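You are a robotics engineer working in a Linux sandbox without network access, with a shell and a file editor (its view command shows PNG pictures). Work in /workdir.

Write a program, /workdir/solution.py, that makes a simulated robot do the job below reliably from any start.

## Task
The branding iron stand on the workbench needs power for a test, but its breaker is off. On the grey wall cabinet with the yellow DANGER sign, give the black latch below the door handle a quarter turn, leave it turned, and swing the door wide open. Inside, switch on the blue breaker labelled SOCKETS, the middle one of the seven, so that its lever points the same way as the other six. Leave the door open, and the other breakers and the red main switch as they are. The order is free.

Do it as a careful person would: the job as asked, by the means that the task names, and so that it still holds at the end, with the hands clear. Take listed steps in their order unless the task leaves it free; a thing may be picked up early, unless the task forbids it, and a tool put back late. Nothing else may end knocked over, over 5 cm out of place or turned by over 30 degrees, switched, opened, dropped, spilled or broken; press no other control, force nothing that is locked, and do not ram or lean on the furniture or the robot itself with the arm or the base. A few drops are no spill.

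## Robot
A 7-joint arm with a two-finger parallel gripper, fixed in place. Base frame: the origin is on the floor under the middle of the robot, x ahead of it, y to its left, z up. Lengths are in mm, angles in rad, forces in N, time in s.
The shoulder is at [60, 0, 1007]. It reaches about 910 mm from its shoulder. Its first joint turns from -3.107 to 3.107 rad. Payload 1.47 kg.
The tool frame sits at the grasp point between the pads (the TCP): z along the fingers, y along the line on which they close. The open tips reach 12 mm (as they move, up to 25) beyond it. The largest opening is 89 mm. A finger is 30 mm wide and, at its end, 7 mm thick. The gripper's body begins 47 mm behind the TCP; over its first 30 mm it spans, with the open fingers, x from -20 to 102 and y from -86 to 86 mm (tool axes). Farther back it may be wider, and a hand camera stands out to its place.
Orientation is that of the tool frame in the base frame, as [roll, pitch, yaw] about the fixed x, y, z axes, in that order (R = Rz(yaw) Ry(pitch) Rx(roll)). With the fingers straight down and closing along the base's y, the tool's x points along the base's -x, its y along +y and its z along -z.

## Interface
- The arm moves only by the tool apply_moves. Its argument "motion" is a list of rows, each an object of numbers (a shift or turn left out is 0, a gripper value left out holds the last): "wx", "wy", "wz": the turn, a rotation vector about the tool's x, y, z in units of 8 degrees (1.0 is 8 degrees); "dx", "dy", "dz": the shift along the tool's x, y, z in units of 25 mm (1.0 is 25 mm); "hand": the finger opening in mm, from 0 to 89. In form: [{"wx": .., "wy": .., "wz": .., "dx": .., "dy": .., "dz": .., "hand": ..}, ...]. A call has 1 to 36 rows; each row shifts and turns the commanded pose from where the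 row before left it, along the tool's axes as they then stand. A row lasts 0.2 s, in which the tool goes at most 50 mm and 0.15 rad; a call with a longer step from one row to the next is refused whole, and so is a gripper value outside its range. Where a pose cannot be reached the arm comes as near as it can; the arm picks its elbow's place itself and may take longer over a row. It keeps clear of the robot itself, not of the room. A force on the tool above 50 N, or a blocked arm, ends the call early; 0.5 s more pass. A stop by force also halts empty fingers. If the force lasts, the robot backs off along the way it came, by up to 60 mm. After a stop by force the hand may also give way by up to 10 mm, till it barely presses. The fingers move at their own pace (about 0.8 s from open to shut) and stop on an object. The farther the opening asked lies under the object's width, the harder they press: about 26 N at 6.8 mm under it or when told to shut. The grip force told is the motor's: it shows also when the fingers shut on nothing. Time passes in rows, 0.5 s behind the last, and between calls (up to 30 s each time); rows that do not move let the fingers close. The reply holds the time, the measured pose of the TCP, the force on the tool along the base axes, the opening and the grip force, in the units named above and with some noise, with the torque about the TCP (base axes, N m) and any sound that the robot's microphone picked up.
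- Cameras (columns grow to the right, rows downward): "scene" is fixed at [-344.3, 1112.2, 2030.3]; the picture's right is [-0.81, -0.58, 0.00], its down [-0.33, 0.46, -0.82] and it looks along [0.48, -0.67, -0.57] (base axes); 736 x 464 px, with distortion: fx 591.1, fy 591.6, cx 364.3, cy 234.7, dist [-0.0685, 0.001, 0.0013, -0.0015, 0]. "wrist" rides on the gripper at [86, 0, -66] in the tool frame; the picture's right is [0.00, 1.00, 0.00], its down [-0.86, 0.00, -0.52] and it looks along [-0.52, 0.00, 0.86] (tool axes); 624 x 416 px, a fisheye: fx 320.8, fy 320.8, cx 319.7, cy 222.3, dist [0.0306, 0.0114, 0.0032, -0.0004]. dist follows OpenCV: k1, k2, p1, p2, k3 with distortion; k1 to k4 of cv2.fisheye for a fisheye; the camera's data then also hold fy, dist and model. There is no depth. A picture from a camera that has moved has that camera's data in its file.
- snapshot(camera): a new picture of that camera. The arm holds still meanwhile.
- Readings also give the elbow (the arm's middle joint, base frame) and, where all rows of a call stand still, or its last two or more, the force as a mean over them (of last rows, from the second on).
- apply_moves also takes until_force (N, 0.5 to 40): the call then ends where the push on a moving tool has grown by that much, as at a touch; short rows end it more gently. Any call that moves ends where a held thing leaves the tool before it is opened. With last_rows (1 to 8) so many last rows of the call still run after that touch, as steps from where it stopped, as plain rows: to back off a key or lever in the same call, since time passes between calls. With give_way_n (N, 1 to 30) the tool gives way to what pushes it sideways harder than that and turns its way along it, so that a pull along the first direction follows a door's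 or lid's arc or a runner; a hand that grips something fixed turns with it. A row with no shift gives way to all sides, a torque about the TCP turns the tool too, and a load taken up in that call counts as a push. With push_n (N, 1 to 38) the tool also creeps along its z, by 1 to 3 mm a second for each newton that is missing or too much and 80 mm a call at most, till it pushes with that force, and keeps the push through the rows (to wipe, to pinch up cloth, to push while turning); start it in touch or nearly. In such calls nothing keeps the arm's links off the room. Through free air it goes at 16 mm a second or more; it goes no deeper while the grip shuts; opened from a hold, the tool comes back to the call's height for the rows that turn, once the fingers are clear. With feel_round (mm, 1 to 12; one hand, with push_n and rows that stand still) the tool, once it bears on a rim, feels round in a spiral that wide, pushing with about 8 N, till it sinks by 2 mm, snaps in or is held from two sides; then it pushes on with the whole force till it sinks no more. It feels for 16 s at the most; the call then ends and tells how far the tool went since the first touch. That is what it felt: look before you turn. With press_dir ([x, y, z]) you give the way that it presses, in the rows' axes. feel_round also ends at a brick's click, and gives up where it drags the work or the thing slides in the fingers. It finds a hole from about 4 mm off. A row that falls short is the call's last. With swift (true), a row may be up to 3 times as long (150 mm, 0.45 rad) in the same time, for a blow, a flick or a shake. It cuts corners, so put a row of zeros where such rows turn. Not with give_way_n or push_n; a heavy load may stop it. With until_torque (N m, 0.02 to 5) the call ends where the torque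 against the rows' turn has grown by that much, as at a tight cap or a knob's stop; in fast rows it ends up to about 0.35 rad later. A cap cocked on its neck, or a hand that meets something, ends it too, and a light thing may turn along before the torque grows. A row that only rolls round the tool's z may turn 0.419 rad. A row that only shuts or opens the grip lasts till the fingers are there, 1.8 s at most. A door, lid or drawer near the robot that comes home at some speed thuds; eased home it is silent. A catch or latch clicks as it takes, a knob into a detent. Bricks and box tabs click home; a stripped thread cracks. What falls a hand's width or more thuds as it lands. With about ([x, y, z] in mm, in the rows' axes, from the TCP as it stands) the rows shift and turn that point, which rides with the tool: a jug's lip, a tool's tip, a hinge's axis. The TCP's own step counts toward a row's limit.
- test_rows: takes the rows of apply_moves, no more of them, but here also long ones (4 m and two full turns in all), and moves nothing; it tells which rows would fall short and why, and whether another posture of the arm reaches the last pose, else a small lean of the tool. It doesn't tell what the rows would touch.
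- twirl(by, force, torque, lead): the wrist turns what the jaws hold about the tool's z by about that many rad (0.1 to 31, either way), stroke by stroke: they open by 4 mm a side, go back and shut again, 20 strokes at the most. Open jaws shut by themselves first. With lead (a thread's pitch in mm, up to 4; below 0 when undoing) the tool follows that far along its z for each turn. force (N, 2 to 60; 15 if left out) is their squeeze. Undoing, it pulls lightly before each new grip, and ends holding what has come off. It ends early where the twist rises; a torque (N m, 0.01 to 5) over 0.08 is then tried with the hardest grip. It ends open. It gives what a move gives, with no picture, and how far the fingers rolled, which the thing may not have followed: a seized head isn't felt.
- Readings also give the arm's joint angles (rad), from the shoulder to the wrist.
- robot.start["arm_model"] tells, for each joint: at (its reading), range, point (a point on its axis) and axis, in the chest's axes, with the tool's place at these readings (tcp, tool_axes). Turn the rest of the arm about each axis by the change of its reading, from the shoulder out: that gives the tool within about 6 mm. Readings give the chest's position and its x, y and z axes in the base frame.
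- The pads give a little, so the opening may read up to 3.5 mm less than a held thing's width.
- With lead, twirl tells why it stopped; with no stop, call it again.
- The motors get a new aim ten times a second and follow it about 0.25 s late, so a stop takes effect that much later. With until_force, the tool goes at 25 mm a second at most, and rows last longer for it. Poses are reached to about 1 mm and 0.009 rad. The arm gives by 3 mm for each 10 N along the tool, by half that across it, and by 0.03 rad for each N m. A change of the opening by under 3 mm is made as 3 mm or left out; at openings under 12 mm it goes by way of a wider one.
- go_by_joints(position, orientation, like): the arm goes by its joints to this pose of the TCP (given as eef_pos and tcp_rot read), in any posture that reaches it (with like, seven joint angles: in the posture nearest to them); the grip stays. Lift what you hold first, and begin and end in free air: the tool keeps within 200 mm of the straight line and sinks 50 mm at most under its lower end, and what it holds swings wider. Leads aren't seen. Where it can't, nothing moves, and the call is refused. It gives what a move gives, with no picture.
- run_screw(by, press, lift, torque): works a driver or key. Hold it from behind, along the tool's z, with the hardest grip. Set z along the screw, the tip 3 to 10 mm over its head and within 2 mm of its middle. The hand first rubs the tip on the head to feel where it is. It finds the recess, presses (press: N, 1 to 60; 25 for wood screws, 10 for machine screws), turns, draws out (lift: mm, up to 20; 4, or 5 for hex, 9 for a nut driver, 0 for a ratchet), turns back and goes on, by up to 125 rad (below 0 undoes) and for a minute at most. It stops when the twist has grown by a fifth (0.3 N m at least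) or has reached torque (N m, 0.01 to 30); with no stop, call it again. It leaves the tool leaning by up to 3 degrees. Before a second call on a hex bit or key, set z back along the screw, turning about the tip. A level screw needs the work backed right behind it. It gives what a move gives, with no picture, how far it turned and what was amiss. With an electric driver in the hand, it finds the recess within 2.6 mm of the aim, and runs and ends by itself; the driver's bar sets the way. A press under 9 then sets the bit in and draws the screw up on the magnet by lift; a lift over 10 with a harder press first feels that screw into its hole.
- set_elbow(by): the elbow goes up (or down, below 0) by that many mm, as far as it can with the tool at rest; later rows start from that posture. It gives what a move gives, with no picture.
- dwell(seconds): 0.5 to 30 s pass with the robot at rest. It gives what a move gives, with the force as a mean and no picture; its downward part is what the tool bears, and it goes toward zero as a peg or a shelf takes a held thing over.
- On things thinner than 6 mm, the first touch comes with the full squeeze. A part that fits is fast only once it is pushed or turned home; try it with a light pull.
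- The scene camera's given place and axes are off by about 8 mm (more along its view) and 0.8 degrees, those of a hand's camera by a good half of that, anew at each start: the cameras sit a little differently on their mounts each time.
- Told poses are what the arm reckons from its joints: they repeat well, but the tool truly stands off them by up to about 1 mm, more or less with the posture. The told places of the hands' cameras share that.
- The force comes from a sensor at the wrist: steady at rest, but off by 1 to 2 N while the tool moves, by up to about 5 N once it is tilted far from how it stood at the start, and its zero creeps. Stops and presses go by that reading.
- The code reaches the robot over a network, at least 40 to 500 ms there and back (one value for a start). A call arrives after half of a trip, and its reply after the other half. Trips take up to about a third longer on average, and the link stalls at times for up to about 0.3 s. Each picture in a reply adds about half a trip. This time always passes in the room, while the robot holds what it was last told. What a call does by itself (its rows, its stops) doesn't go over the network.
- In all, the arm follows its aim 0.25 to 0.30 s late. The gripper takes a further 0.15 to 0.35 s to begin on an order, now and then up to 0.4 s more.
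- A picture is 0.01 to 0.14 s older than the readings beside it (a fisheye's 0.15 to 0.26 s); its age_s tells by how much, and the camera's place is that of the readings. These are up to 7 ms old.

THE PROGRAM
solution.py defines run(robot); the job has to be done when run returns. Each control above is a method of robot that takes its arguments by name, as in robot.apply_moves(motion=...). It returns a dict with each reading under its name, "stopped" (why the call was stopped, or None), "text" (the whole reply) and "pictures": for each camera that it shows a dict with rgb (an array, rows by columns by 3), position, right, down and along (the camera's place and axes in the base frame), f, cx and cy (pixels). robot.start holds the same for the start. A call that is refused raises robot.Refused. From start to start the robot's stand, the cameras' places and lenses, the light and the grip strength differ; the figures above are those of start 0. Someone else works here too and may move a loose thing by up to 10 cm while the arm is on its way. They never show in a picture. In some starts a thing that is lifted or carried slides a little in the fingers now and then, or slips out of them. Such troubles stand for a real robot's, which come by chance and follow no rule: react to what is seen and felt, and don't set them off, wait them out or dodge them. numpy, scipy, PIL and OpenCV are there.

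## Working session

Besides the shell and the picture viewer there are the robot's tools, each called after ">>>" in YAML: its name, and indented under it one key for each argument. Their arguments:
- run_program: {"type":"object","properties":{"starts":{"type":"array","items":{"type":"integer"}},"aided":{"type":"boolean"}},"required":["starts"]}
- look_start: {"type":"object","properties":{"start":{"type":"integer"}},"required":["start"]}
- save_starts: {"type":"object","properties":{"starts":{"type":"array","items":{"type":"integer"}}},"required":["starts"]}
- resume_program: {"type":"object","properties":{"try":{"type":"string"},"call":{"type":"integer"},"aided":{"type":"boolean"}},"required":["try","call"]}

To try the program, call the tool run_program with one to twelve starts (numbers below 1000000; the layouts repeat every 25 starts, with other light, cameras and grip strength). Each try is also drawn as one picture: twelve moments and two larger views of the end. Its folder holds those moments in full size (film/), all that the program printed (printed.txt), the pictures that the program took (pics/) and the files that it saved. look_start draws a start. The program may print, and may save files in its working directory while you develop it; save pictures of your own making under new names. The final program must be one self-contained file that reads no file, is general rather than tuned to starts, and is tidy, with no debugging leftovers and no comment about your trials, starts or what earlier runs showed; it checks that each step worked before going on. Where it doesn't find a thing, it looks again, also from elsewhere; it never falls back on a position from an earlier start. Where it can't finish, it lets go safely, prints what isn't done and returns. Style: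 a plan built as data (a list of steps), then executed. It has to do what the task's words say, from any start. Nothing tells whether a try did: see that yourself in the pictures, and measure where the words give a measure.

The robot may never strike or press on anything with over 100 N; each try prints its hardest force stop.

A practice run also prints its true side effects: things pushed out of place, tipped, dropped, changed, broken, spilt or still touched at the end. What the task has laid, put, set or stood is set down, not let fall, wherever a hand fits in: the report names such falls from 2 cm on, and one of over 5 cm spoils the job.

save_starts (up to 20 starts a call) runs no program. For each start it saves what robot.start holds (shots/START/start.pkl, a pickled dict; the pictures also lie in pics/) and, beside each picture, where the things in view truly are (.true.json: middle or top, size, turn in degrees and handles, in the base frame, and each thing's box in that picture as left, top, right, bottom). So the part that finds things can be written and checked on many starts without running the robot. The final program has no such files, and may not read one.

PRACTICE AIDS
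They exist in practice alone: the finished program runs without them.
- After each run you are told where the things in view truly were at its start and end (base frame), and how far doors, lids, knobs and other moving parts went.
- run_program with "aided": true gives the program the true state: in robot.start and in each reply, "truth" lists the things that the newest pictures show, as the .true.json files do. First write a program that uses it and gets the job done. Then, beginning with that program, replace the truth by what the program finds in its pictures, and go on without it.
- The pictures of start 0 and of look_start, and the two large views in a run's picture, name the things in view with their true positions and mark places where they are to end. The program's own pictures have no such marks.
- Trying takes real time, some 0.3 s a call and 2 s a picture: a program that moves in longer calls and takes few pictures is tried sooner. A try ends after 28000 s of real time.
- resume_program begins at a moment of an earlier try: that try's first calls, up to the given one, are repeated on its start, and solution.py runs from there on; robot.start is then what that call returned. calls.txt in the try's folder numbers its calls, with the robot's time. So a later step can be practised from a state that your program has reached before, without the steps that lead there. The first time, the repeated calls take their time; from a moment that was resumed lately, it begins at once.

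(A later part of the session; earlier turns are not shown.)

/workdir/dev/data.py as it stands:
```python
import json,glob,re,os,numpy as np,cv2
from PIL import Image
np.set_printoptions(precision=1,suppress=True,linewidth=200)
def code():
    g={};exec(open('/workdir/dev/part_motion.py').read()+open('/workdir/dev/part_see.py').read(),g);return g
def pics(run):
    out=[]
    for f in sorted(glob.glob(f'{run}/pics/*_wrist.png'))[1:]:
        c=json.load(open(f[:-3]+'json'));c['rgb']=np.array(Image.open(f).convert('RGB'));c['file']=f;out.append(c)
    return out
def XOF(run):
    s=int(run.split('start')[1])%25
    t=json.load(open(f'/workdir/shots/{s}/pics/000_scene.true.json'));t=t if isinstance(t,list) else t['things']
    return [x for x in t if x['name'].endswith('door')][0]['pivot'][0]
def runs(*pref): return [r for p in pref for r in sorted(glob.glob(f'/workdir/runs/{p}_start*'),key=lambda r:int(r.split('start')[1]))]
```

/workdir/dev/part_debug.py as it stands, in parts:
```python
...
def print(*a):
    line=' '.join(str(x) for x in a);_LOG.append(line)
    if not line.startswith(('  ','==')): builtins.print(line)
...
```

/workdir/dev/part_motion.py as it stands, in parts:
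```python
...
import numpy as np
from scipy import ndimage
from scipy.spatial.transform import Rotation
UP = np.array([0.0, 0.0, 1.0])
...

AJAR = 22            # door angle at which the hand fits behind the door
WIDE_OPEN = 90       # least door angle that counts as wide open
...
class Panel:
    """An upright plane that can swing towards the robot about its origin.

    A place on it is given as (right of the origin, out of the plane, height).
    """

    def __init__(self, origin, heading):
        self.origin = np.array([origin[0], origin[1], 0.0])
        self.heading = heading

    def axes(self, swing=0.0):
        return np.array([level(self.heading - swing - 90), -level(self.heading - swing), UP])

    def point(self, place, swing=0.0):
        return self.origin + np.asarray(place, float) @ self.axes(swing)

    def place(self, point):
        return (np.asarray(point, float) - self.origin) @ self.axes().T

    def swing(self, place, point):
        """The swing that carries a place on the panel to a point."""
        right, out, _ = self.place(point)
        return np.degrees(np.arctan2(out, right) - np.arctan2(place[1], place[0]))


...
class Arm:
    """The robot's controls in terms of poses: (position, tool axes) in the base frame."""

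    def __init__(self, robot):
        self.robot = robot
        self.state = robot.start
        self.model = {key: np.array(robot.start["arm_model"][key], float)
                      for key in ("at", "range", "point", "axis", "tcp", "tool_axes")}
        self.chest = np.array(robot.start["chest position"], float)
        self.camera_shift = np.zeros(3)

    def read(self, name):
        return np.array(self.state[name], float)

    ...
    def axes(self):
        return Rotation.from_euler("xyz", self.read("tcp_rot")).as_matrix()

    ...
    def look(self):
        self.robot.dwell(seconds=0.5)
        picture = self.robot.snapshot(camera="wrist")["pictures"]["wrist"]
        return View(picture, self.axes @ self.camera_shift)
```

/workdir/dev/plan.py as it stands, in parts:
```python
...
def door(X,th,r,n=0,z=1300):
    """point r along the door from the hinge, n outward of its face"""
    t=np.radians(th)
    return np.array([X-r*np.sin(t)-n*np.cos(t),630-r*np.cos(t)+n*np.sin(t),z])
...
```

View /tmp/m1.png

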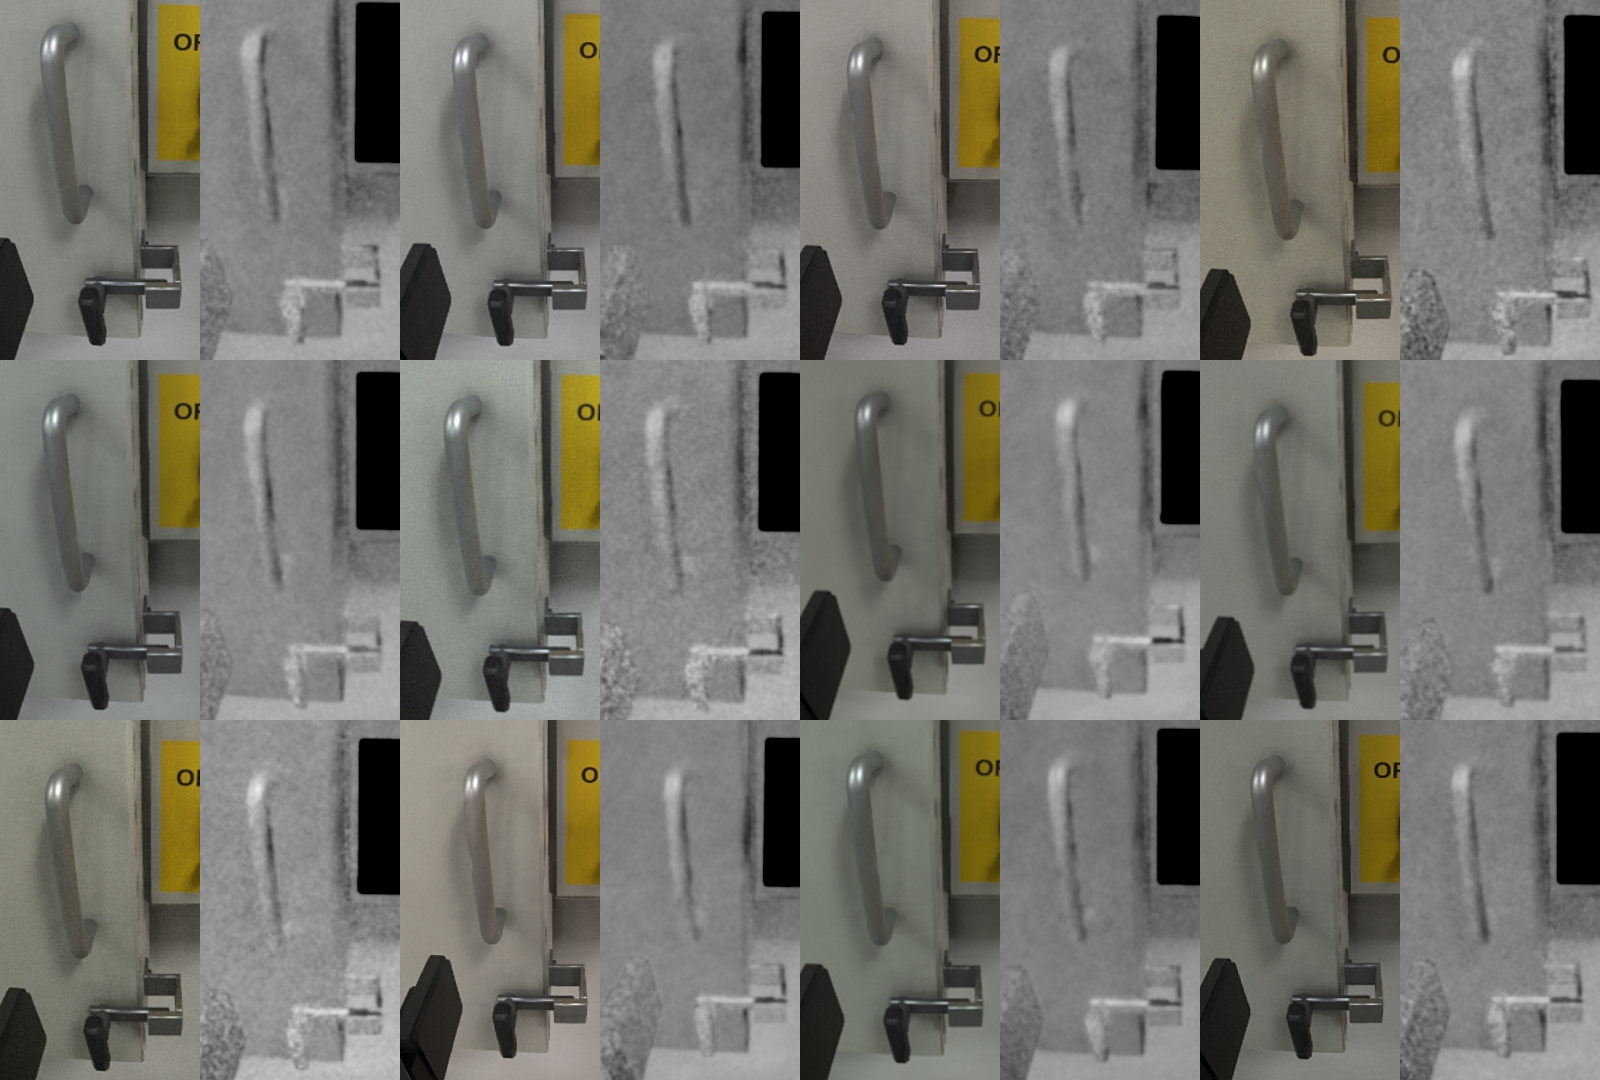

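```bash
cd /workdir/dev; cat > part_see.py <<'E'

# ------------------------------------------------------------------ pictures

class View:
    """A picture of the wrist camera, scaled so that the cabinet's grey is about one."""

    def __init__(self, picture):
        rgb = cv2.GaussianBlur(np.asarray(picture["rgb"], np.float32), (0, 0), 0.8)
        self.red, self.green, self.blue = (rgb / np.median(rgb, axis=(0, 1))).transpose(2, 0, 1)
        self.grey = (self.red + self.green + self.blue) / 3
        self.position = np.array(picture["position"], float)
        self.axes = np.array([picture["right"], picture["down"], picture["along"]], float)
        self.matrix = np.array([[picture["f"], 0, picture["cx"]],
                                [0, picture["fy"], picture["cy"]], [0, 0, 1]], float)
        self.distortion = np.array(picture["dist"], float)

    def rays(self, pixels):
        """Unit directions, in the base frame, of pixels given as (column, row)."""
        flat = cv2.fisheye.undistortPoints(np.array(pixels, float).reshape(-1, 1, 2),
                                           self.matrix, self.distortion)[:, 0]
        rays = np.c_[flat, np.ones(len(flat))] @ self.axes
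        return rays / np.linalg.norm(rays, axis=1, keepdims=True)

    def sample(self, image, points):
        """An image's values where points appear in it; NaN for those out of view."""
        local = (points.reshape(-1, 3) - self.position) @ self.axes.T
        flat = local[:, :2] / np.maximum(local[:, 2:], 1e-3)
        pixels = cv2.fisheye.distortPoints(flat[:, None], self.matrix, self.distortion)[:, 0]
        values = ndimage.map_coordinates(image, pixels.T[::-1], order=1, cval=np.nan, output=float)
        return values.reshape(points.shape[:-1])


def grid(rights, outs, heights):
    return np.stack(np.meshgrid(rights, outs, heights, indexing="ij"), axis=-1).astype(float)


def patches(mask, least):
    """The connected parts of a mask that have a least size, the largest first."""
    labels, _ = ndimage.label(mask)
    sizes = np.bincount(labels.ravel())
    return [labels == label for label in np.argsort(-sizes) if label and sizes[label] >= least]


def meet(origins, rays):
    """The point nearest to some rays."""
    across = np.eye(3) - np.einsum("ni,nj->nij", rays, rays)
    return np.linalg.lstsq(across.reshape(-1, 3), np.einsum("nij,nj->ni", across, origins).ravel(),
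                           rcond=None)[0]


def carve(views, masks, points):
    """Which points are masked in all the views that show them, and in two at least."""
    hand = ndimage.binary_dilation(np.all([view.grey < 0.5 for view in views], axis=0), iterations=4)
    seen = np.array([view.sample(np.where(hand, np.nan, mask), points) for view, mask in zip(views, masks)])
    return (np.sum(seen >= 0.5, axis=0) >= 2) & ~np.any(seen < 0.5, axis=0)


def sign_outline(view):
    """Rays along the rim of the yellow sign.  The main switch's yellow plate has red on it."""
    yellow = (view.blue < 0.45 * view.green) & (view.red < 1.6 * view.green) & (view.green > 0.4)
    for patch in patches(ndimage.binary_fill_holes(yellow), 800):
        contours, _ = cv2.findContours(patch.astype(np.uint8), cv2.RETR_EXTERNAL, cv2.CHAIN_APPROX_NONE)
        whole = patch.sum() == patch[2:-2, 2:-2].sum()
        solid = patch.sum() > 0.9 * cv2.contourArea(cv2.convexHull(contours[0]))
        if whole and solid and np.mean(view.red[patch] > 2.2 * view.green[patch]) < 0.02:
            return view.rays(contours[0][:, 0])
    return None


def find_sign(views):
    """The upright plane that the sign lies in, with its origin at the sign, and the sign's height."""
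    outlines = [(view.position, rays) for view in views if (rays := sign_outline(view)) is not None]
    if len(outlines) < 2:
        return None
    middles = np.array([rays.mean(axis=0) for _, rays in outlines])
    middles /= np.linalg.norm(middles, axis=1, keepdims=True)
    middle = meet(np.array([origin for origin, _ in outlines]), middles)

    def misfit(sign):
        panel, errors = Panel(sign[:2], sign[3]), []
        for origin, rays in outlines:
            eye, rays = panel.place(origin), rays @ panel.axes().T
            places = eye - rays * (eye[1] / rays[:, 1:2]) - (0, 0, sign[2])
            errors.append(np.max(np.abs(places[:, ::2]) - sign[4:], axis=1))
        return np.concatenate(errors)

    heading = np.degrees(np.arctan2(middles[:, 1].sum(), middles[:, 0].sum()))
    fit = optimize.least_squares(misfit, np.r_[middle, heading, 50, 50], loss="soft_l1")
    if np.median(np.abs(fit.fun)) > 2 or fit.x[4:].min() < 20:
        return None
    return Panel(fit.x[:2], fit.x[3]), fit.x[2]


def find_latch(views, door, near, spread, step):
    """The middle of the black bar that stands off the door, within a spread of a place."""
    span = np.arange(-spread, spread + 1, step)
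    places = grid(near[0] + span, np.arange(22, 75, step), near[2] + span)
    black = carve(views, [view.grey < BLACK for view in views], door.point(places))
    for patch in patches(black, 4000 / step ** 3):
        if 35 < np.ptp(places[patch], axis=0)[::2].max() < 100:
            return places[patch].mean(axis=0)
    return None


def find_hinge(views, door, height, mirror):
    """How far right the small dark hinges sit; they about mirror the latch across the sign."""
    places = grid(mirror + np.arange(-100, 20, 2), (0, 4, 8), height + np.arange(-400, 200, 4))
    marks = [view.grey < 0.75 * ndimage.grey_closing(view.grey, size=15) for view in views]
    for patch in patches(carve(views, marks, door.point(places)), 12):
        if 15 < np.ptp(places[patch][:, 2]) < 80:
            return places[patch][:, 0].mean()
    return mirror


def find_door(views):
    """The door, with its origin on the hinge, and the places of its sign and its latch."""
    found = find_sign(views)
    if found is None:
        return None
    panel, height = found
    latch = find_latch(views, panel, (250, 0, height - 250), spread=200, step=4)
    if latch is None:
        return None
    hinge = np.array([find_hinge(views, panel, height, -latch[0]), 0, 0])
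    return Panel(panel.point(hinge), panel.heading), (0, 0, height) - hinge, latch - hinge


def find_handle(views, door, latch):
    """The middle of the upright bar above the latch, which is darker than the door at both edges."""
    places = grid(latch[0] + np.arange(-30, 31), np.arange(18, 66), latch[2] + np.arange(50, 260, 4))
    points, edges = door.point(places), []
    for view in views:
        across = np.cross(points - view.position, UP)
        across /= np.linalg.norm(across, axis=-1, keepdims=True)
        for side in (-across, across):
            inner, outer = (view.sample(view.grey, points + side * (HANDLE_RADIUS + gap)) for gap in (-1.2, 1.2))
            edges.append(np.clip(np.nan_to_num(outer - inner), -0.1, 0.2))
    contrast = np.mean(edges, axis=0)
    right, out = np.unravel_index(contrast.sum(axis=2).argmax(), contrast.shape[:2])
    profile = ndimage.uniform_filter1d(contrast[right, out], 3)
    bars = patches(profile > max(0.03, 0.4 * profile.max()), 15)
    return places[right, out, bars[0]].mean(axis=0) if bars else None


def latch_tilt(view, door, latch):
    """By how much the latch's bar is turned from upright; None if it is not in sight."""
    places = grid(latch[0] + np.arange(-38, 39), [latch[1]], latch[2] + np.arange(-38, 39))
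    bars = patches(view.sample(view.grey, door.point(places)) < BLACK, 400)
    if not bars:
        return None
    along = np.linalg.eigh(np.cov(places[bars[0]].T))[1][:, -1]
    return np.degrees(np.arctan2(abs(along[0]), abs(along[2])))


def find_levers(views, door):
    """The places of the seven blue levers, from left to right."""
    origins, rays = [], []
    for view in views:
        blue = cv2.GaussianBlur(view.blue - 1.25 * view.red, (0, 0), 1.0) > 0.05
        levers = patches(blue, 25)
        if len(levers) >= 7:
            origins.append(view.position)
            rays.append(view.rays(sorted(ndimage.center_of_mass(lever)[::-1] for lever in levers[:7])))
    if len(origins) < 2:
        return None
    places = np.array([door.place(meet(np.array(origins), each)) for each in np.swapaxes(rays, 0, 1)])
    gaps = np.diff(places[:, 0])
    in_a_row = np.ptp(gaps) < 0.25 * gaps.mean() and np.ptp(places[:, 1:], axis=0).max() < 35
    return places if in_a_row and places[:, 1].max() < 0 else None
E
sed -i 's/^from scipy import ndimage$/from scipy import ndimage, optimize/' part_motion.py
python - <<'E'
s=open('part_motion.py').read()
s=s.replace('''AJAR = 22 ''','''# The cabinet.
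BLACK = 0.33         # brightness, against the cabinet's grey, under which a thing is black
HANDLE_RADIUS = 6
AJAR = 22 ''')
open('part_motion.py','w').write(s)
E
cat > e1.py <<'E'
from data import *
import sys,time
globals().update(code())
for r in runs(*sys.argv[1:]):
    X=XOF(r);T=Panel((X,630),0);V=[View(c) for c in pics(r)];t=time.process_time()
    f=find_door(V[:3])
    if f is None: print(r,'no door',find_sign(V[:3]));continue
    d,sg,la=f;tp=lambda p:T.place(d.point(p))
    s='%s hd %.1f hinge %s sign %s latch0 %s'%(r[-7:],d.heading,T.place(d.origin)[:2],tp(sg)-(280,0,1420),tp(la)-(525,41,1150))
    la=find_latch(V[3:6],d,la,50,2);h=find_handle(V[3:6],d,la)
    s+=' latch %s handle %s'%(tp(la)-(525,41,1150),None if h is None else tp(h)-(524,36,1300))
    s+=' tilt %.0f'%latch_tilt(V[5],d,la)
    if len(V)>6:s+=' %.0f'%latch_tilt(V[6],d,la)
    if len(V)>9:
        L=find_levers(V[7:10],d);L2=find_levers(V[10:12],d)
        s+=' lever %s throw %.1f after %.1f'%(tp(L[3])-(280,-76,1287),np.median(L[:,2])-L[3,2],L2[[2,4],2].mean()-L2[3,2])
    print(s,'%.1fs'%(time.process_time()-t))
E
python e1.py 014 015
```

```text
Traceback (most recent call last):
  File "/workdir/dev/e1.py", line 16, in <module>
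    s+=' lever %s throw %.1f after %.1f'%(tp(L[3])-(280,-76,1287),np.median(L[:,2])-L[3,2],L2[[2,4],2].mean()-L2[3,2])
                                                                                           ~~^^^^^^^^^
TypeError: 'NoneType' object is not subscriptable
```

```bash
cd /workdir/dev; sed -i "s/;L2=find_levers(V\[10:12\],d)//; s/ after %.1f'/'/; s/,L2\[\[2,4\],2\].mean()-L2\[3,2\])/)/" e1.py; python e1.py 014 015
```

```text
_start0 hd -1.1 hinge [-2.6  3.5] sign [ 1.2  8.9 -1.7] latch0 [-0.  16.   9.5] latch [-2.2  7.4  7.8] handle [-1.1  6.5  5.8] tilt 1 89 lever [-1.8  8.7  8.7] throw 19.5 0.8s
/workdir/runs/014_start2 no door (<Panel object at 0x7f4c0d70a390>, np.float64(1412.0119079404647))
_start0 hd -1.2 hinge [-41.8   1.6] sign [ 1.   8.7 -1.6] latch0 [ 0.3 15.8 10.4] latch [-2.3  7.7  6.9] handle [-1.1  6.   4.9] tilt 1 89 lever [-1.5  7.7  8.1] throw 19.9 0.9s
_start2 hd -1.8 hinge [ -3.3 -10.5] sign [ 2.5 -1.4 -7.8] latch0 [5.7 5.8 7. ] latch [3.2 1.6 0.9] handle [ 3.4  0.4 -1.1] tilt 0 88 0.7s
/workdir/runs/015_start4 no door None
/workdir/runs/015_start5 no door (<Panel object at 0x7f4c03c246b0>, np.float64(1405.6407535999326))
/workdir/runs/015_start6 no door None
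/workdir/runs/015_start7 no door (<Panel object at 0x7f4c03c25d30>, np.float64(1410.487646890135))
_start8 hd -2.3 hinge [-24.3 -20. ] sign [-1.2 -7.6 -6.1] latch0 [0.9 1.5 6.8] latch [ 0.4 -3.2  2.8] handle [ 0.7 -4.6 -1.2] tilt 0 88 lever [ 0.9 -1.9  3.3] throw 19.9 0.7s
_start9 hd -1.5 hinge [ 3.4 -7.4] sign [  0.6  -0.4 -16. ] latch0 [ 3.4  4.9 -1.8] latch [ 2.8  0.9 -4.6] handle [ 1.  -0.2 -8.6] tilt 0 87 0.6sTraceback (most recent call last):
  File "/workdir/dev/e1.py", line 10, in <module>
    la=find_latch(V[3:6],d,la,50,2);h=find_handle(V[3:6],d,la)
                                      ~~~~~~~~~~~^^^^^^^^^^^^^
  File "<string>", line 325, in find_handle
TypeError: 'NoneType' object is not subscriptable
```

```bash
cd /workdir/dev; cat > v3.py <<'E'
from data import *
globals().update(code())
rows=[]
for r in ['015_start4','015_start6','015_start5','015_start10']:
    row=[]
    for k in (0,1,2,3):
        c=pics('../runs/'+r)[k];v=View(c);im=c['rgb'][...,::-1].copy()
        im[v.grey<0.5]=(0,160,0);im[v.grey<BLACK]=(255,0,255)
        y=(v.blue < 0.45 * v.green) & (v.red < 1.6 * v.green) & (v.green > 0.4);im[y]=(255,255,0)
        print(r,k,sign_outline(v) is not None)
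        row.append(cv2.resize(im,None,fx=.7,fy=.7,interpolation=cv2.INTER_AREA))
    rows.append(np.hstack(row))
cv2.imwrite('/tmp/m1.png',np.vstack(rows))
E
python v3.py | tr '\n' ';'
```

```text
015_start4 0 True;015_start4 1 True;015_start4 2 True;015_start4 3 False;015_start6 0 True;015_start6 1 True;015_start6 2 True;015_start6 3 False;015_start5 0 True;015_start5 1 True;015_start5 2 True;015_start5 3 False;015_start10 0 True;015_start10 1 True;015_start10 2 True;015_start10 3 False;
```

View /tmp/m1.png

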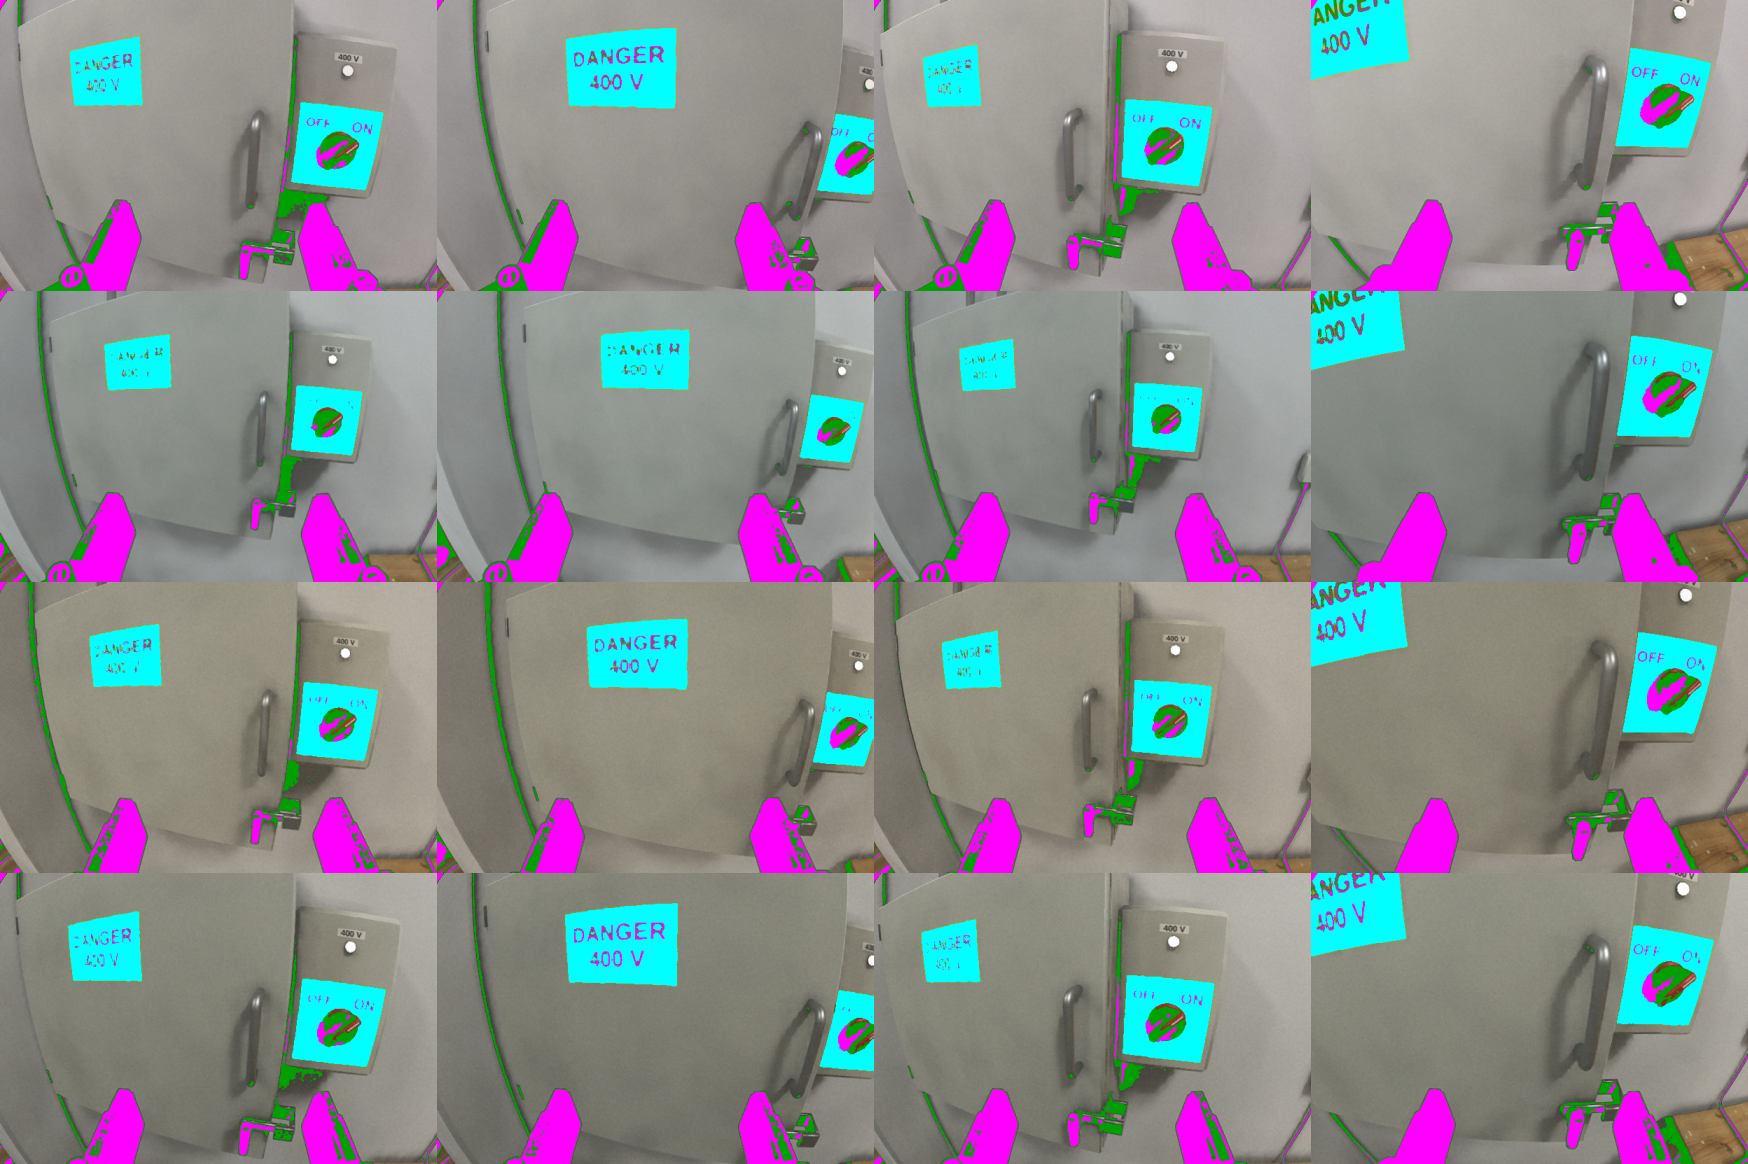

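```bash
cd /workdir/dev; python - <<'E'
s=open('part_motion.py').read()
s=s.replace('''    A place on it is given as (right of the origin, out of the plane, height).''','''    A place on it is given from the origin as (right, out of the plane, up).''')
s=s.replace('''        self.origin = np.array([origin[0], origin[1], 0.0])''','''        self.origin = np.array(origin, float)''')
s=s.replace('''        self.camera_shift = np.zeros(3)\n''','')
s=s.replace('''        picture = self.robot.snapshot(camera="wrist")["pictures"]["wrist"]
        return View(picture, self.axes @ self.camera_shift)''','''        return View(self.robot.snapshot(camera="wrist")["pictures"]["wrist"])''')
open('part_motion.py','w').write(s)
s=open('part_see.py').read()
a=s.index('def sign_outline');b=s.index('def find_handle')
s=s[:a]+'''def sign_rim(view):
    """Rays along the rim of the yellow sign.  The main switch's yellow plate has red on it."""
    yellow = (view.blue < 0.55 * view.green) & (view.red < 1.45 * view.green) & (view.green > 0.4)
    for patch in patches(ndimage.binary_fill_holes(yellow), 800):
        pixels = np.argwhere(patch).astype(np.int32)
        whole = len(pixels) == patch[2:-2, 2:-2].sum()
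        solid = len(pixels) > 0.9 * cv2.contourArea(cv2.convexHull(pixels))
        if whole and solid and np.mean(view.red[patch] > 2.2 * view.green[patch]) < 0.02:
            rim = ndimage.binary_dilation(patch) & ~ndimage.binary_erosion(patch)
            return view.rays(np.argwhere(rim)[:, ::-1])
    return None


def find_sign(views):
    """The upright plane in which the sign is a rectangle, with its origin in the sign's middle."""
    rims = [(view.position, rays) for view in views if (rays := sign_rim(view)) is not None]
    if len(rims) < 2:
        return None
    middle = meet([origin for origin, _ in rims], [rays.mean(axis=0) for _, rays in rims])

    def spans(panel):
        places = []
        for origin, rays in rims:
            eye, rays = panel.place(origin), rays @ panel.axes().T
            places.append(eye - rays * (eye[1] / rays[:, 1:2]))
        return np.abs(np.concatenate(places)[:, ::2])

    def misfit(sign):
        return np.max(spans(Panel(sign[:3], sign[3])) - sign[4:], axis=1)

    guesses = [np.r_[middle, heading, np.percentile(spans(Panel(middle, heading)), 85, axis=0)]
               for heading in range(-30, 91, 10)]
    fit = optimize.least_squares(misfit, min(guesses, key=lambda guess: np.abs(misfit(guess)).mean()),
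                                 loss="soft_l1")
    return Panel(fit.x[:3], fit.x[3]) if np.median(np.abs(fit.fun)) < 2 else None


def find_latch(views, door, near, spread, step):
    """The middle of the upright black bar that stands off the door, within a spread of a place."""
    span = np.arange(-spread, spread + 1, step)
    places = grid(near[0] + span, np.arange(16, 80, step), near[2] + span)
    black = carve(views, [view.grey < BLACK for view in views], door.point(places))
    for bar in patches(ndimage.binary_opening(black, np.ones((1, 1, 36 // step))), 4000 / step ** 3):
        width, _, height = np.ptp(places[bar], axis=0)
        if width < height < 110:
            return places[bar].mean(axis=0)
    return None


def find_hinge(views, door, mirror):
    """How far right the small dark hinges sit; they about mirror the latch across the sign."""
    places = grid(mirror + np.arange(-100, 20, 2), np.arange(-12, 17, 4), np.arange(-400, 200, 4))
    marks = [view.grey < 0.8 * ndimage.grey_closing(view.grey, size=11) for view in views]
    for hinge in patches(carve(views, marks, door.point(places)), 12):
        if 15 < np.ptp(places[hinge][:, 2]) < 80:
            return places[hinge][:, 0].mean()
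    return mirror


def find_door(views):
    """The door, with its origin on the hinge, and the places of its sign and its latch."""
    sign = find_sign(views)
    latch = sign and find_latch(views, sign, (250, 0, -250), spread=200, step=4)
    if latch is None:
        return None
    hinge = np.array([find_hinge(views, sign, -latch[0]), 0, 0])
    return Panel(sign.point(hinge), sign.heading), -hinge, latch - hinge


'''+s[b:]
s=s.replace('''    across = np.eye(3) - np.einsum("ni,nj->nij", rays, rays)
''','''    rays = rays / np.linalg.norm(rays, axis=1, keepdims=True)
    across = np.eye(3) - np.einsum("ni,nj->nij", rays, rays)
''').replace('meet(np.array(origins), each)','meet(origins, each)')
open('part_see.py','w').write(s)
E
cat > e1.py <<'E'
from data import *
import sys,time
globals().update(code())
for r in runs(*sys.argv[1:]):
    X=XOF(r);T=Panel((X,630,0),0);V=[View(c) for c in pics(r)];t=time.process_time()
    f=find_door(V[:3])
    if f is None: print(r,'no door',find_sign(V[:3]));continue
    d,sg,la0=f;tp=lambda p:T.place(d.point(p))
    la=find_latch(V[3:6],d,la0,50,2)
    if la is None: print(r,'no latch');continue
    h=find_handle(V[3:6],d,la);e=tp(la)-(525,41,1150)
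    s='%s e %s hd %.1f hinge %s sign %s l0 %s'%(r[-7:],e,d.heading,(T.place(d.origin)-e)[:2],tp(sg)-(280,0,1420)-e,la0-la)
    s+=' handle %s'%(None if h is None else tp(h)-(524,36,1300)-e)
    s+=' tilt %.0f'%latch_tilt(V[5],d,la)
    if len(V)>6:s+=' %.0f'%latch_tilt(V[6],d,la)
    if len(V)>9:
        L=find_levers(V[7:10],d)
        s+=' lever %s throw %.1f'%(tp(L[3])-(280,-76,1287)-e,np.median(L[:,2])-L[3,2])
    print(s,'%.1fs'%(time.process_time()-t))
E
python e1.py 014 015
```

```text
_start0 e [-2.4  5.7  0.4] hd -0.0 hinge [7.3 3.2] sign [ 3.7  3.4 -2. ] l0 [1.1 4.8 3.5] handle [2.  0.5 6. ] tilt 1 89 lever [0.6 3.  8.3] throw 19.5 0.9s
_start2 e [ 3.   0.8 -6. ] hd -0.7 hinge [ 1.5 -5.2] sign [-0.3 -1.7 -1.9] l0 [0.5 1.2 3. ] handle [0.1 0.3 4. ] tilt 0 90 lever [0.5 1.2 8.4] throw 19.5 0.9s
_start0 e [-2.5  5.9 -0.2] hd -0.1 hinge [6.6 2.3] sign [ 3.7  3.  -1.4] l0 [1.2 5.7 3.9] handle [2.  0.5 6. ] tilt 1 90 lever [1.  1.8 8.3] throw 19.9 1.0s
_start2 e [ 3.   0.2 -6.6] hd -0.8 hinge [ 1.7 -5.3] sign [-0.3 -1.4 -1.2] l0 [0.7 1.1 3.6] handle [0.1 0.1 6. ] tilt 0 89 0.7s
/workdir/runs/015_start4 no door <Panel object at 0x7feef0033890>
/workdir/runs/015_start5 no door <Panel object at 0x7feef0033b90>
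_start6 e [-2.3  5.9 -4.4] hd -0.9 hinge [ 3.3 -5.3] sign [ 1.3 -1.  -4.8] l0 [2.5 3.2 3.1] handle [ 0.1 -0.3  4. ] tilt 2 89 0.7s
_start7 e [ 0.7  7.4 -7.7] hd -0.9 hinge [ 2.2 -4.3] sign [ 1.8  0.2 -1.8] l0 [ 1.3 -1.  -0.6] handle [0.1 1.  4. ] tilt 15 88 lever [0.4 2.3 9.5] throw 19.4 0.8s
_start8 e [ 0.4 -4.7 -4.6] hd -1.5 hinge [-16.1 -10.4] sign [-1.4 -2.4 -1.5] l0 [-0.6  1.8  3.8] handle [0.1 0.2 4. ] tilt 0 88 lever [0.4 2.9 7.9] throw 19.9 0.8s
_start9 e [  2.8   0.6 -11.1] hd -0.4 hinge [ 6.1 -2.3] sign [-1.8 -0.4 -4.9] l0 [-0.8 -1.5  2.1] handle [-2.  -0.7  0. ] tilt 0 89 0.8s
start10 e [ -1.7   4.5 -14. ] hd -1.1 hinge [-10.9  -8. ] sign [ 1.5 -2.4  0.5] l0 [ 0.3 -1.8  0.6] handle [2.1 1.4 8. ] tilt 1 89 lever [1.5 2.7 9.2] throw 19.7 0.8s
/workdir/runs/015_start11 no door <Panel object at 0x7feef9b062d0>
start12 e [-0.1  0.7 -5.2] hd -0.1 hinge [9.8 4.8] sign [ 0.4  5.4 -0.3] l0 [-0.3  6.2  8.1] handle [0.  0.9 4. ] tilt 1 90 0.8s
start18 e [-0.  -5.  -8.5] hd 0.4 hinge [10.8  6.8] sign [-2.   5.1 -1.4] l0 [-2.2  2.3  6.1] handle [-1.   0.5  4. ] tilt 1 90 1.0s
```

```bash
cd /workdir/dev; cat > v4.py <<'E'
from data import *
globals().update(code())
rows=[]
for r in runs('015'):
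    X=XOF(r);T=Panel((X,630,0),0);row=[]
    for c in pics(r)[:6]:
        v=View(c);P=T.point(grid(np.arange(485,585,.8),[41],np.arange(1200,1090,-.8))[:,0].transpose(1,0,2))
        g=np.nan_to_num(v.sample(v.grey,P));im=cv2.cvtColor(np.clip(g*220,0,255).astype(np.uint8),cv2.COLOR_GRAY2BGR)
        for th,col in((0.33,(255,0,255)),(0.48,(0,255,0))):
            m=g<th;im[m&~ndimage.binary_erosion(m,border_value=1)]=col
        row.append(im)
    rows.append(np.hstack(row))
cv2.imwrite('/tmp/m1.png',np.hstack([np.vstack(rows[:6]),np.vstack(rows[6:])]))
E
python v4.py
```

```text
(no output)
```

View /tmp/m1.png

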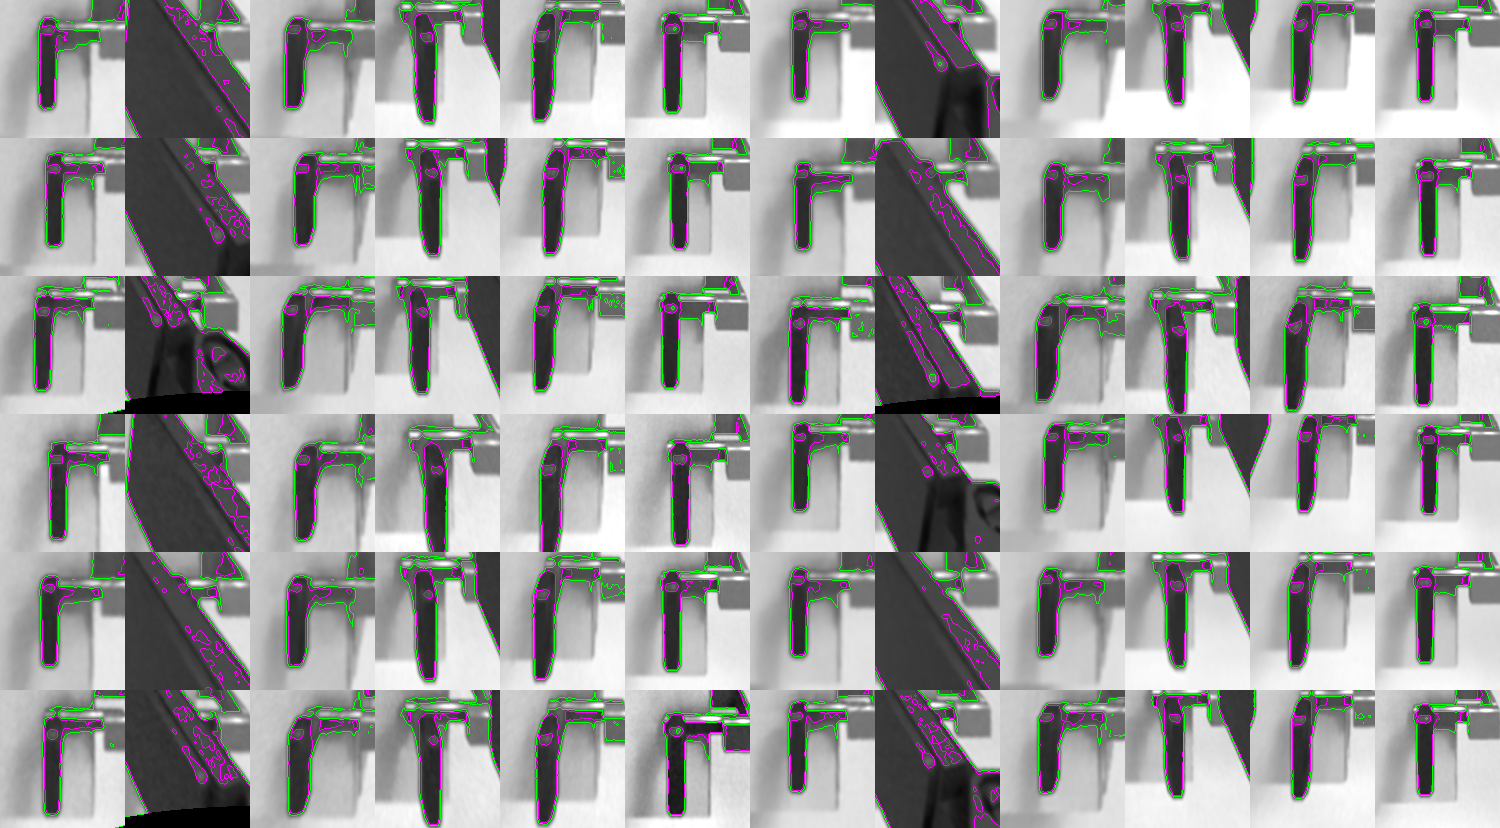

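```bash
cd /workdir/dev; python - <<'E'
s=open('part_see.py').read()
s=s.replace('''        self.position = np.array(picture["position"], float)
''','''        self.black = ndimage.grey_opening(self.grey, size=5) < BLACK      # glints are left out
        self.position = np.array(picture["position"], float)
''')
s=s.replace("[view.grey < 0.5 for view in views]","[view.black for view in views]")
s=s.replace("[view.grey < BLACK for view in views]","[view.black for view in views]")
s=s.replace("view.sample(view.grey, door.point(places)) < BLACK","view.sample(view.black * 1.0, door.point(places)) > 0.5")
s=s.replace("        if width < height < 110:","        if width < 60 and height < 110:")
open('part_see.py','w').write(s)
E
for b in 0.33 0.4 0.46; do sed -i "s/^BLACK = [0-9.]* */BLACK = $b         /" part_motion.py; echo $b; python e1.py 014 015; done
```

```text
0.33
_start0 e [-2.2  5.5  1.8] hd -0.0 hinge [6.9 3.4] sign [ 3.5  3.6 -3.3] l0 [0.7 3.3 5.2] handle [2.  0.7 6. ] tilt 1 90 lever [0.4 3.2 6.9] throw 19.5 0.9s
/workdir/runs/014_start2 no door <Panel object at 0x7fbe33f27e90>
_start0 e [-2.4  5.6  1. ] hd -0.1 hinge [6.7 2.6] sign [ 3.6  3.3 -2.7] l0 [1.1 4.6 6. ] handle [2.  0.8 4. ] tilt 1 90 lever [0.9 2.1 7. ] throw 19.9 0.9s
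/workdir/runs/015_start2 no door <Panel object at 0x7fbe33f27d10>
/workdir/runs/015_start4 no door <Panel object at 0x7fbe33f27830>
/workdir/runs/015_start5 no door <Panel object at 0x7fbe33f27c50>
_start6 e [-2.2  5.6 -3.3] hd -0.9 hinge [-34.3  -5.6] sign [ 1.3 -0.7 -5.8] l0 [2.2 2.1 4. ] handle [0.1 1.  4. ] tilt 2 90 0.9s
_start7 e [ 0.8  7.3 -6.5] hd -0.9 hinge [-0.3 -4.3] sign [ 1.7  0.2 -3. ] l0 [ 0.9 -2.1  3.3] handle [0.1 1.1 4. ] tilt 18 89 lever [0.2 2.4 8.3] throw 19.4 0.8s
_start8 e [ 0.5 -4.6 -2.9] hd -1.5 hinge [ -0.4 -10. ] sign [-1.4 -2.5 -3.2] l0 [-1.6 -2.5  2.8] handle [0.1 0.1 2. ] tilt 0 88 lever [0.4 2.7 6.2] throw 19.9 0.7s
_start9 e [ 2.8  0.5 -9.7] hd -0.4 hinge [ 6.4 -2.2] sign [-1.9 -0.3 -6.2] l0 [-1.  -2.1  3.5] handle [-2.  -0.6  0. ] tilt 0 89 0.7s
start10 e [ -1.5   4.1 -12.8] hd -1.1 hinge [-11.   -7.7] sign [ 1.4 -2.  -0.7] l0 [-2.5 -7.7 -6.8] handle [1.1 1.7 6. ] tilt 1 89 lever [1.3 3.  8. ] throw 19.7 0.8s
/workdir/runs/015_start11 no door <Panel object at 0x7fbe33ee3110>
start12 e [-0.1  0.6 -4.6] hd -0.1 hinge [9.9 4.8] sign [ 0.3  5.4 -1. ] l0 [-0.5  5.4  9.6] handle [0. 1. 2.] tilt 0 90 0.7s
start18 e [ 0.2 -5.  -6.7] hd 0.4 hinge [10.6  6.9] sign [-2.2  5.1 -3.2] l0 [-2.5  1.9  8.6] handle [-1.   0.5  2. ] tilt 1 89 0.7s
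0.4
_start0 e [-2.5  4.8  5.5] hd -0.0 hinge [7.2 4.1] sign [ 3.8  4.3 -7.1] l0 [1.  5.2 1.9] handle [2.  1.4 2. ] tilt 14 90 lever [0.8 3.9 3.2] throw 19.5 0.9s
/workdir/runs/014_start2 no door <Panel object at 0x7f0f88eafe90>
_start0 e [-2.5  4.3  5.4] hd -0.1 hinge [6.2 3.9] sign [ 3.7  4.6 -7.1] l0 [1.4 6.1 2.8] handle [ 2.   2.1 -2. ] tilt 13 90 lever [1.  3.4 2.7] throw 19.9 0.9s
/workdir/runs/015_start2 no door <Panel object at 0x7f0f88eafd10>
/workdir/runs/015_start4 no door <Panel object at 0x7f0f88eaf830>
/workdir/runs/015_start5 no door <Panel object at 0x7f0f88eafc50>
_start6 e [-2.4  4.4  2.4] hd -0.9 hinge [ 3.2 -3.8] sign [  1.5   0.5 -11.6] l0 [ 2.5  4.3 -1.2] handle [ 0.1  1.2 -2. ] tilt 14 88 0.8s
/workdir/runs/015_start7 no door <Panel object at 0x7f0f88eafa70>
_start8 e [ 0.5 -5.9  2.8] hd -1.5 hinge [-15.9  -9.2] sign [-1.5 -1.3 -8.9] l0 [-0.7  3.3  1.4] handle [ 0.1  1.3 -4. ] tilt 14 88 lever [0.4 4.  0.5] throw 19.9 0.8s
_start9 e [ 2.6 -1.5 -4.4] hd -0.4 hinge [ 6.7 -0.2] sign [ -1.6   1.7 -11.5] l0 [-0.7  1.3 -0.7] handle [-1.   0.4 -6. ] tilt 12 88 0.8s
/workdir/runs/015_start10 no door <Panel object at 0x7f0f88eaf890>
/workdir/runs/015_start11 no door <Panel object at 0x7f0f9c0076b0>
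start12 e [-0.4  0.1  2.1] hd -0.1 hinge [10.1  5.4] sign [ 0.7  6.  -7.6] l0 [-0.2  6.2  4.2] handle [ 0.   2.5 -2. ] tilt 13 90 0.8s
start18 e [-0.1 -6.2 -0.6] hd 0.4 hinge [12.1  8. ] sign [-1.9  6.3 -9.3] l0 [-2.1  2.5  2.3] handle [-1.   1.7 -4. ] tilt 14 89 0.9s
0.46
_start0 e [-2.2  3.8  7.9] hd -0.0 hinge [7.  5.1] sign [ 3.5  5.2 -9.5] l0 [0.9 7.  0.8] handle [ 1.   2.4 -2. ] tilt 18 90 lever [0.4 4.9 0.7] throw 19.5 0.9s
/workdir/runs/014_start2 no door <Panel object at 0x7fe03b097e90>
/workdir/runs/015_start0 no door <Panel object at 0x7fe03b097c50>
/workdir/runs/015_start2 no door <Panel object at 0x7fe044b06150>
/workdir/runs/015_start4 no door <Panel object at 0x7fe03b097bf0>
/workdir/runs/015_start5 no door <Panel object at 0x7fe03b097a70>
_start6 e [-2.4  3.6  2.6] hd -0.9 hinge [ 3.6 -3. ] sign [  1.4   1.3 -11.8] l0 [ 2.4  4.9 -1.4] handle [ 0.  2. -2.] tilt 17 87 0.8s
/workdir/runs/015_start7 no door <Panel object at 0x7fe03b097d10>
_start8 e [ 0.5 -6.2  3. ] hd -1.5 hinge [-16.6  -8.9] sign [-1.5 -1.  -9. ] l0 [-0.4  4.3  2.7] handle [ 0.1  1.6 -4. ] tilt 14 87 lever [0.4 4.3 0.4] throw 19.9 0.8s
_start9 e [ 2.7 -2.1 -4. ] hd -0.4 hinge [7.7 0.4] sign [ -1.7   2.3 -11.9] l0 [-0.6  2.6 -0.5] handle [-1.  1. -6.] tilt 12 87 0.7s
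/workdir/runs/015_start10 no door <Panel object at 0x7fe03b097a70>
/workdir/runs/015_start11 no door <Panel object at 0x7fe04e2076b0>
start12 e [-0.2 -0.2  3.5] hd -0.1 hinge [10.   5.7] sign [ 0.5  6.3 -9. ] l0 [-0.   6.4  3.3] handle [ 0.   2.8 -4. ] tilt 14 88 0.9s
/workdir/runs/015_start18 no door <Panel object at 0x7fe03b097bf0>
```

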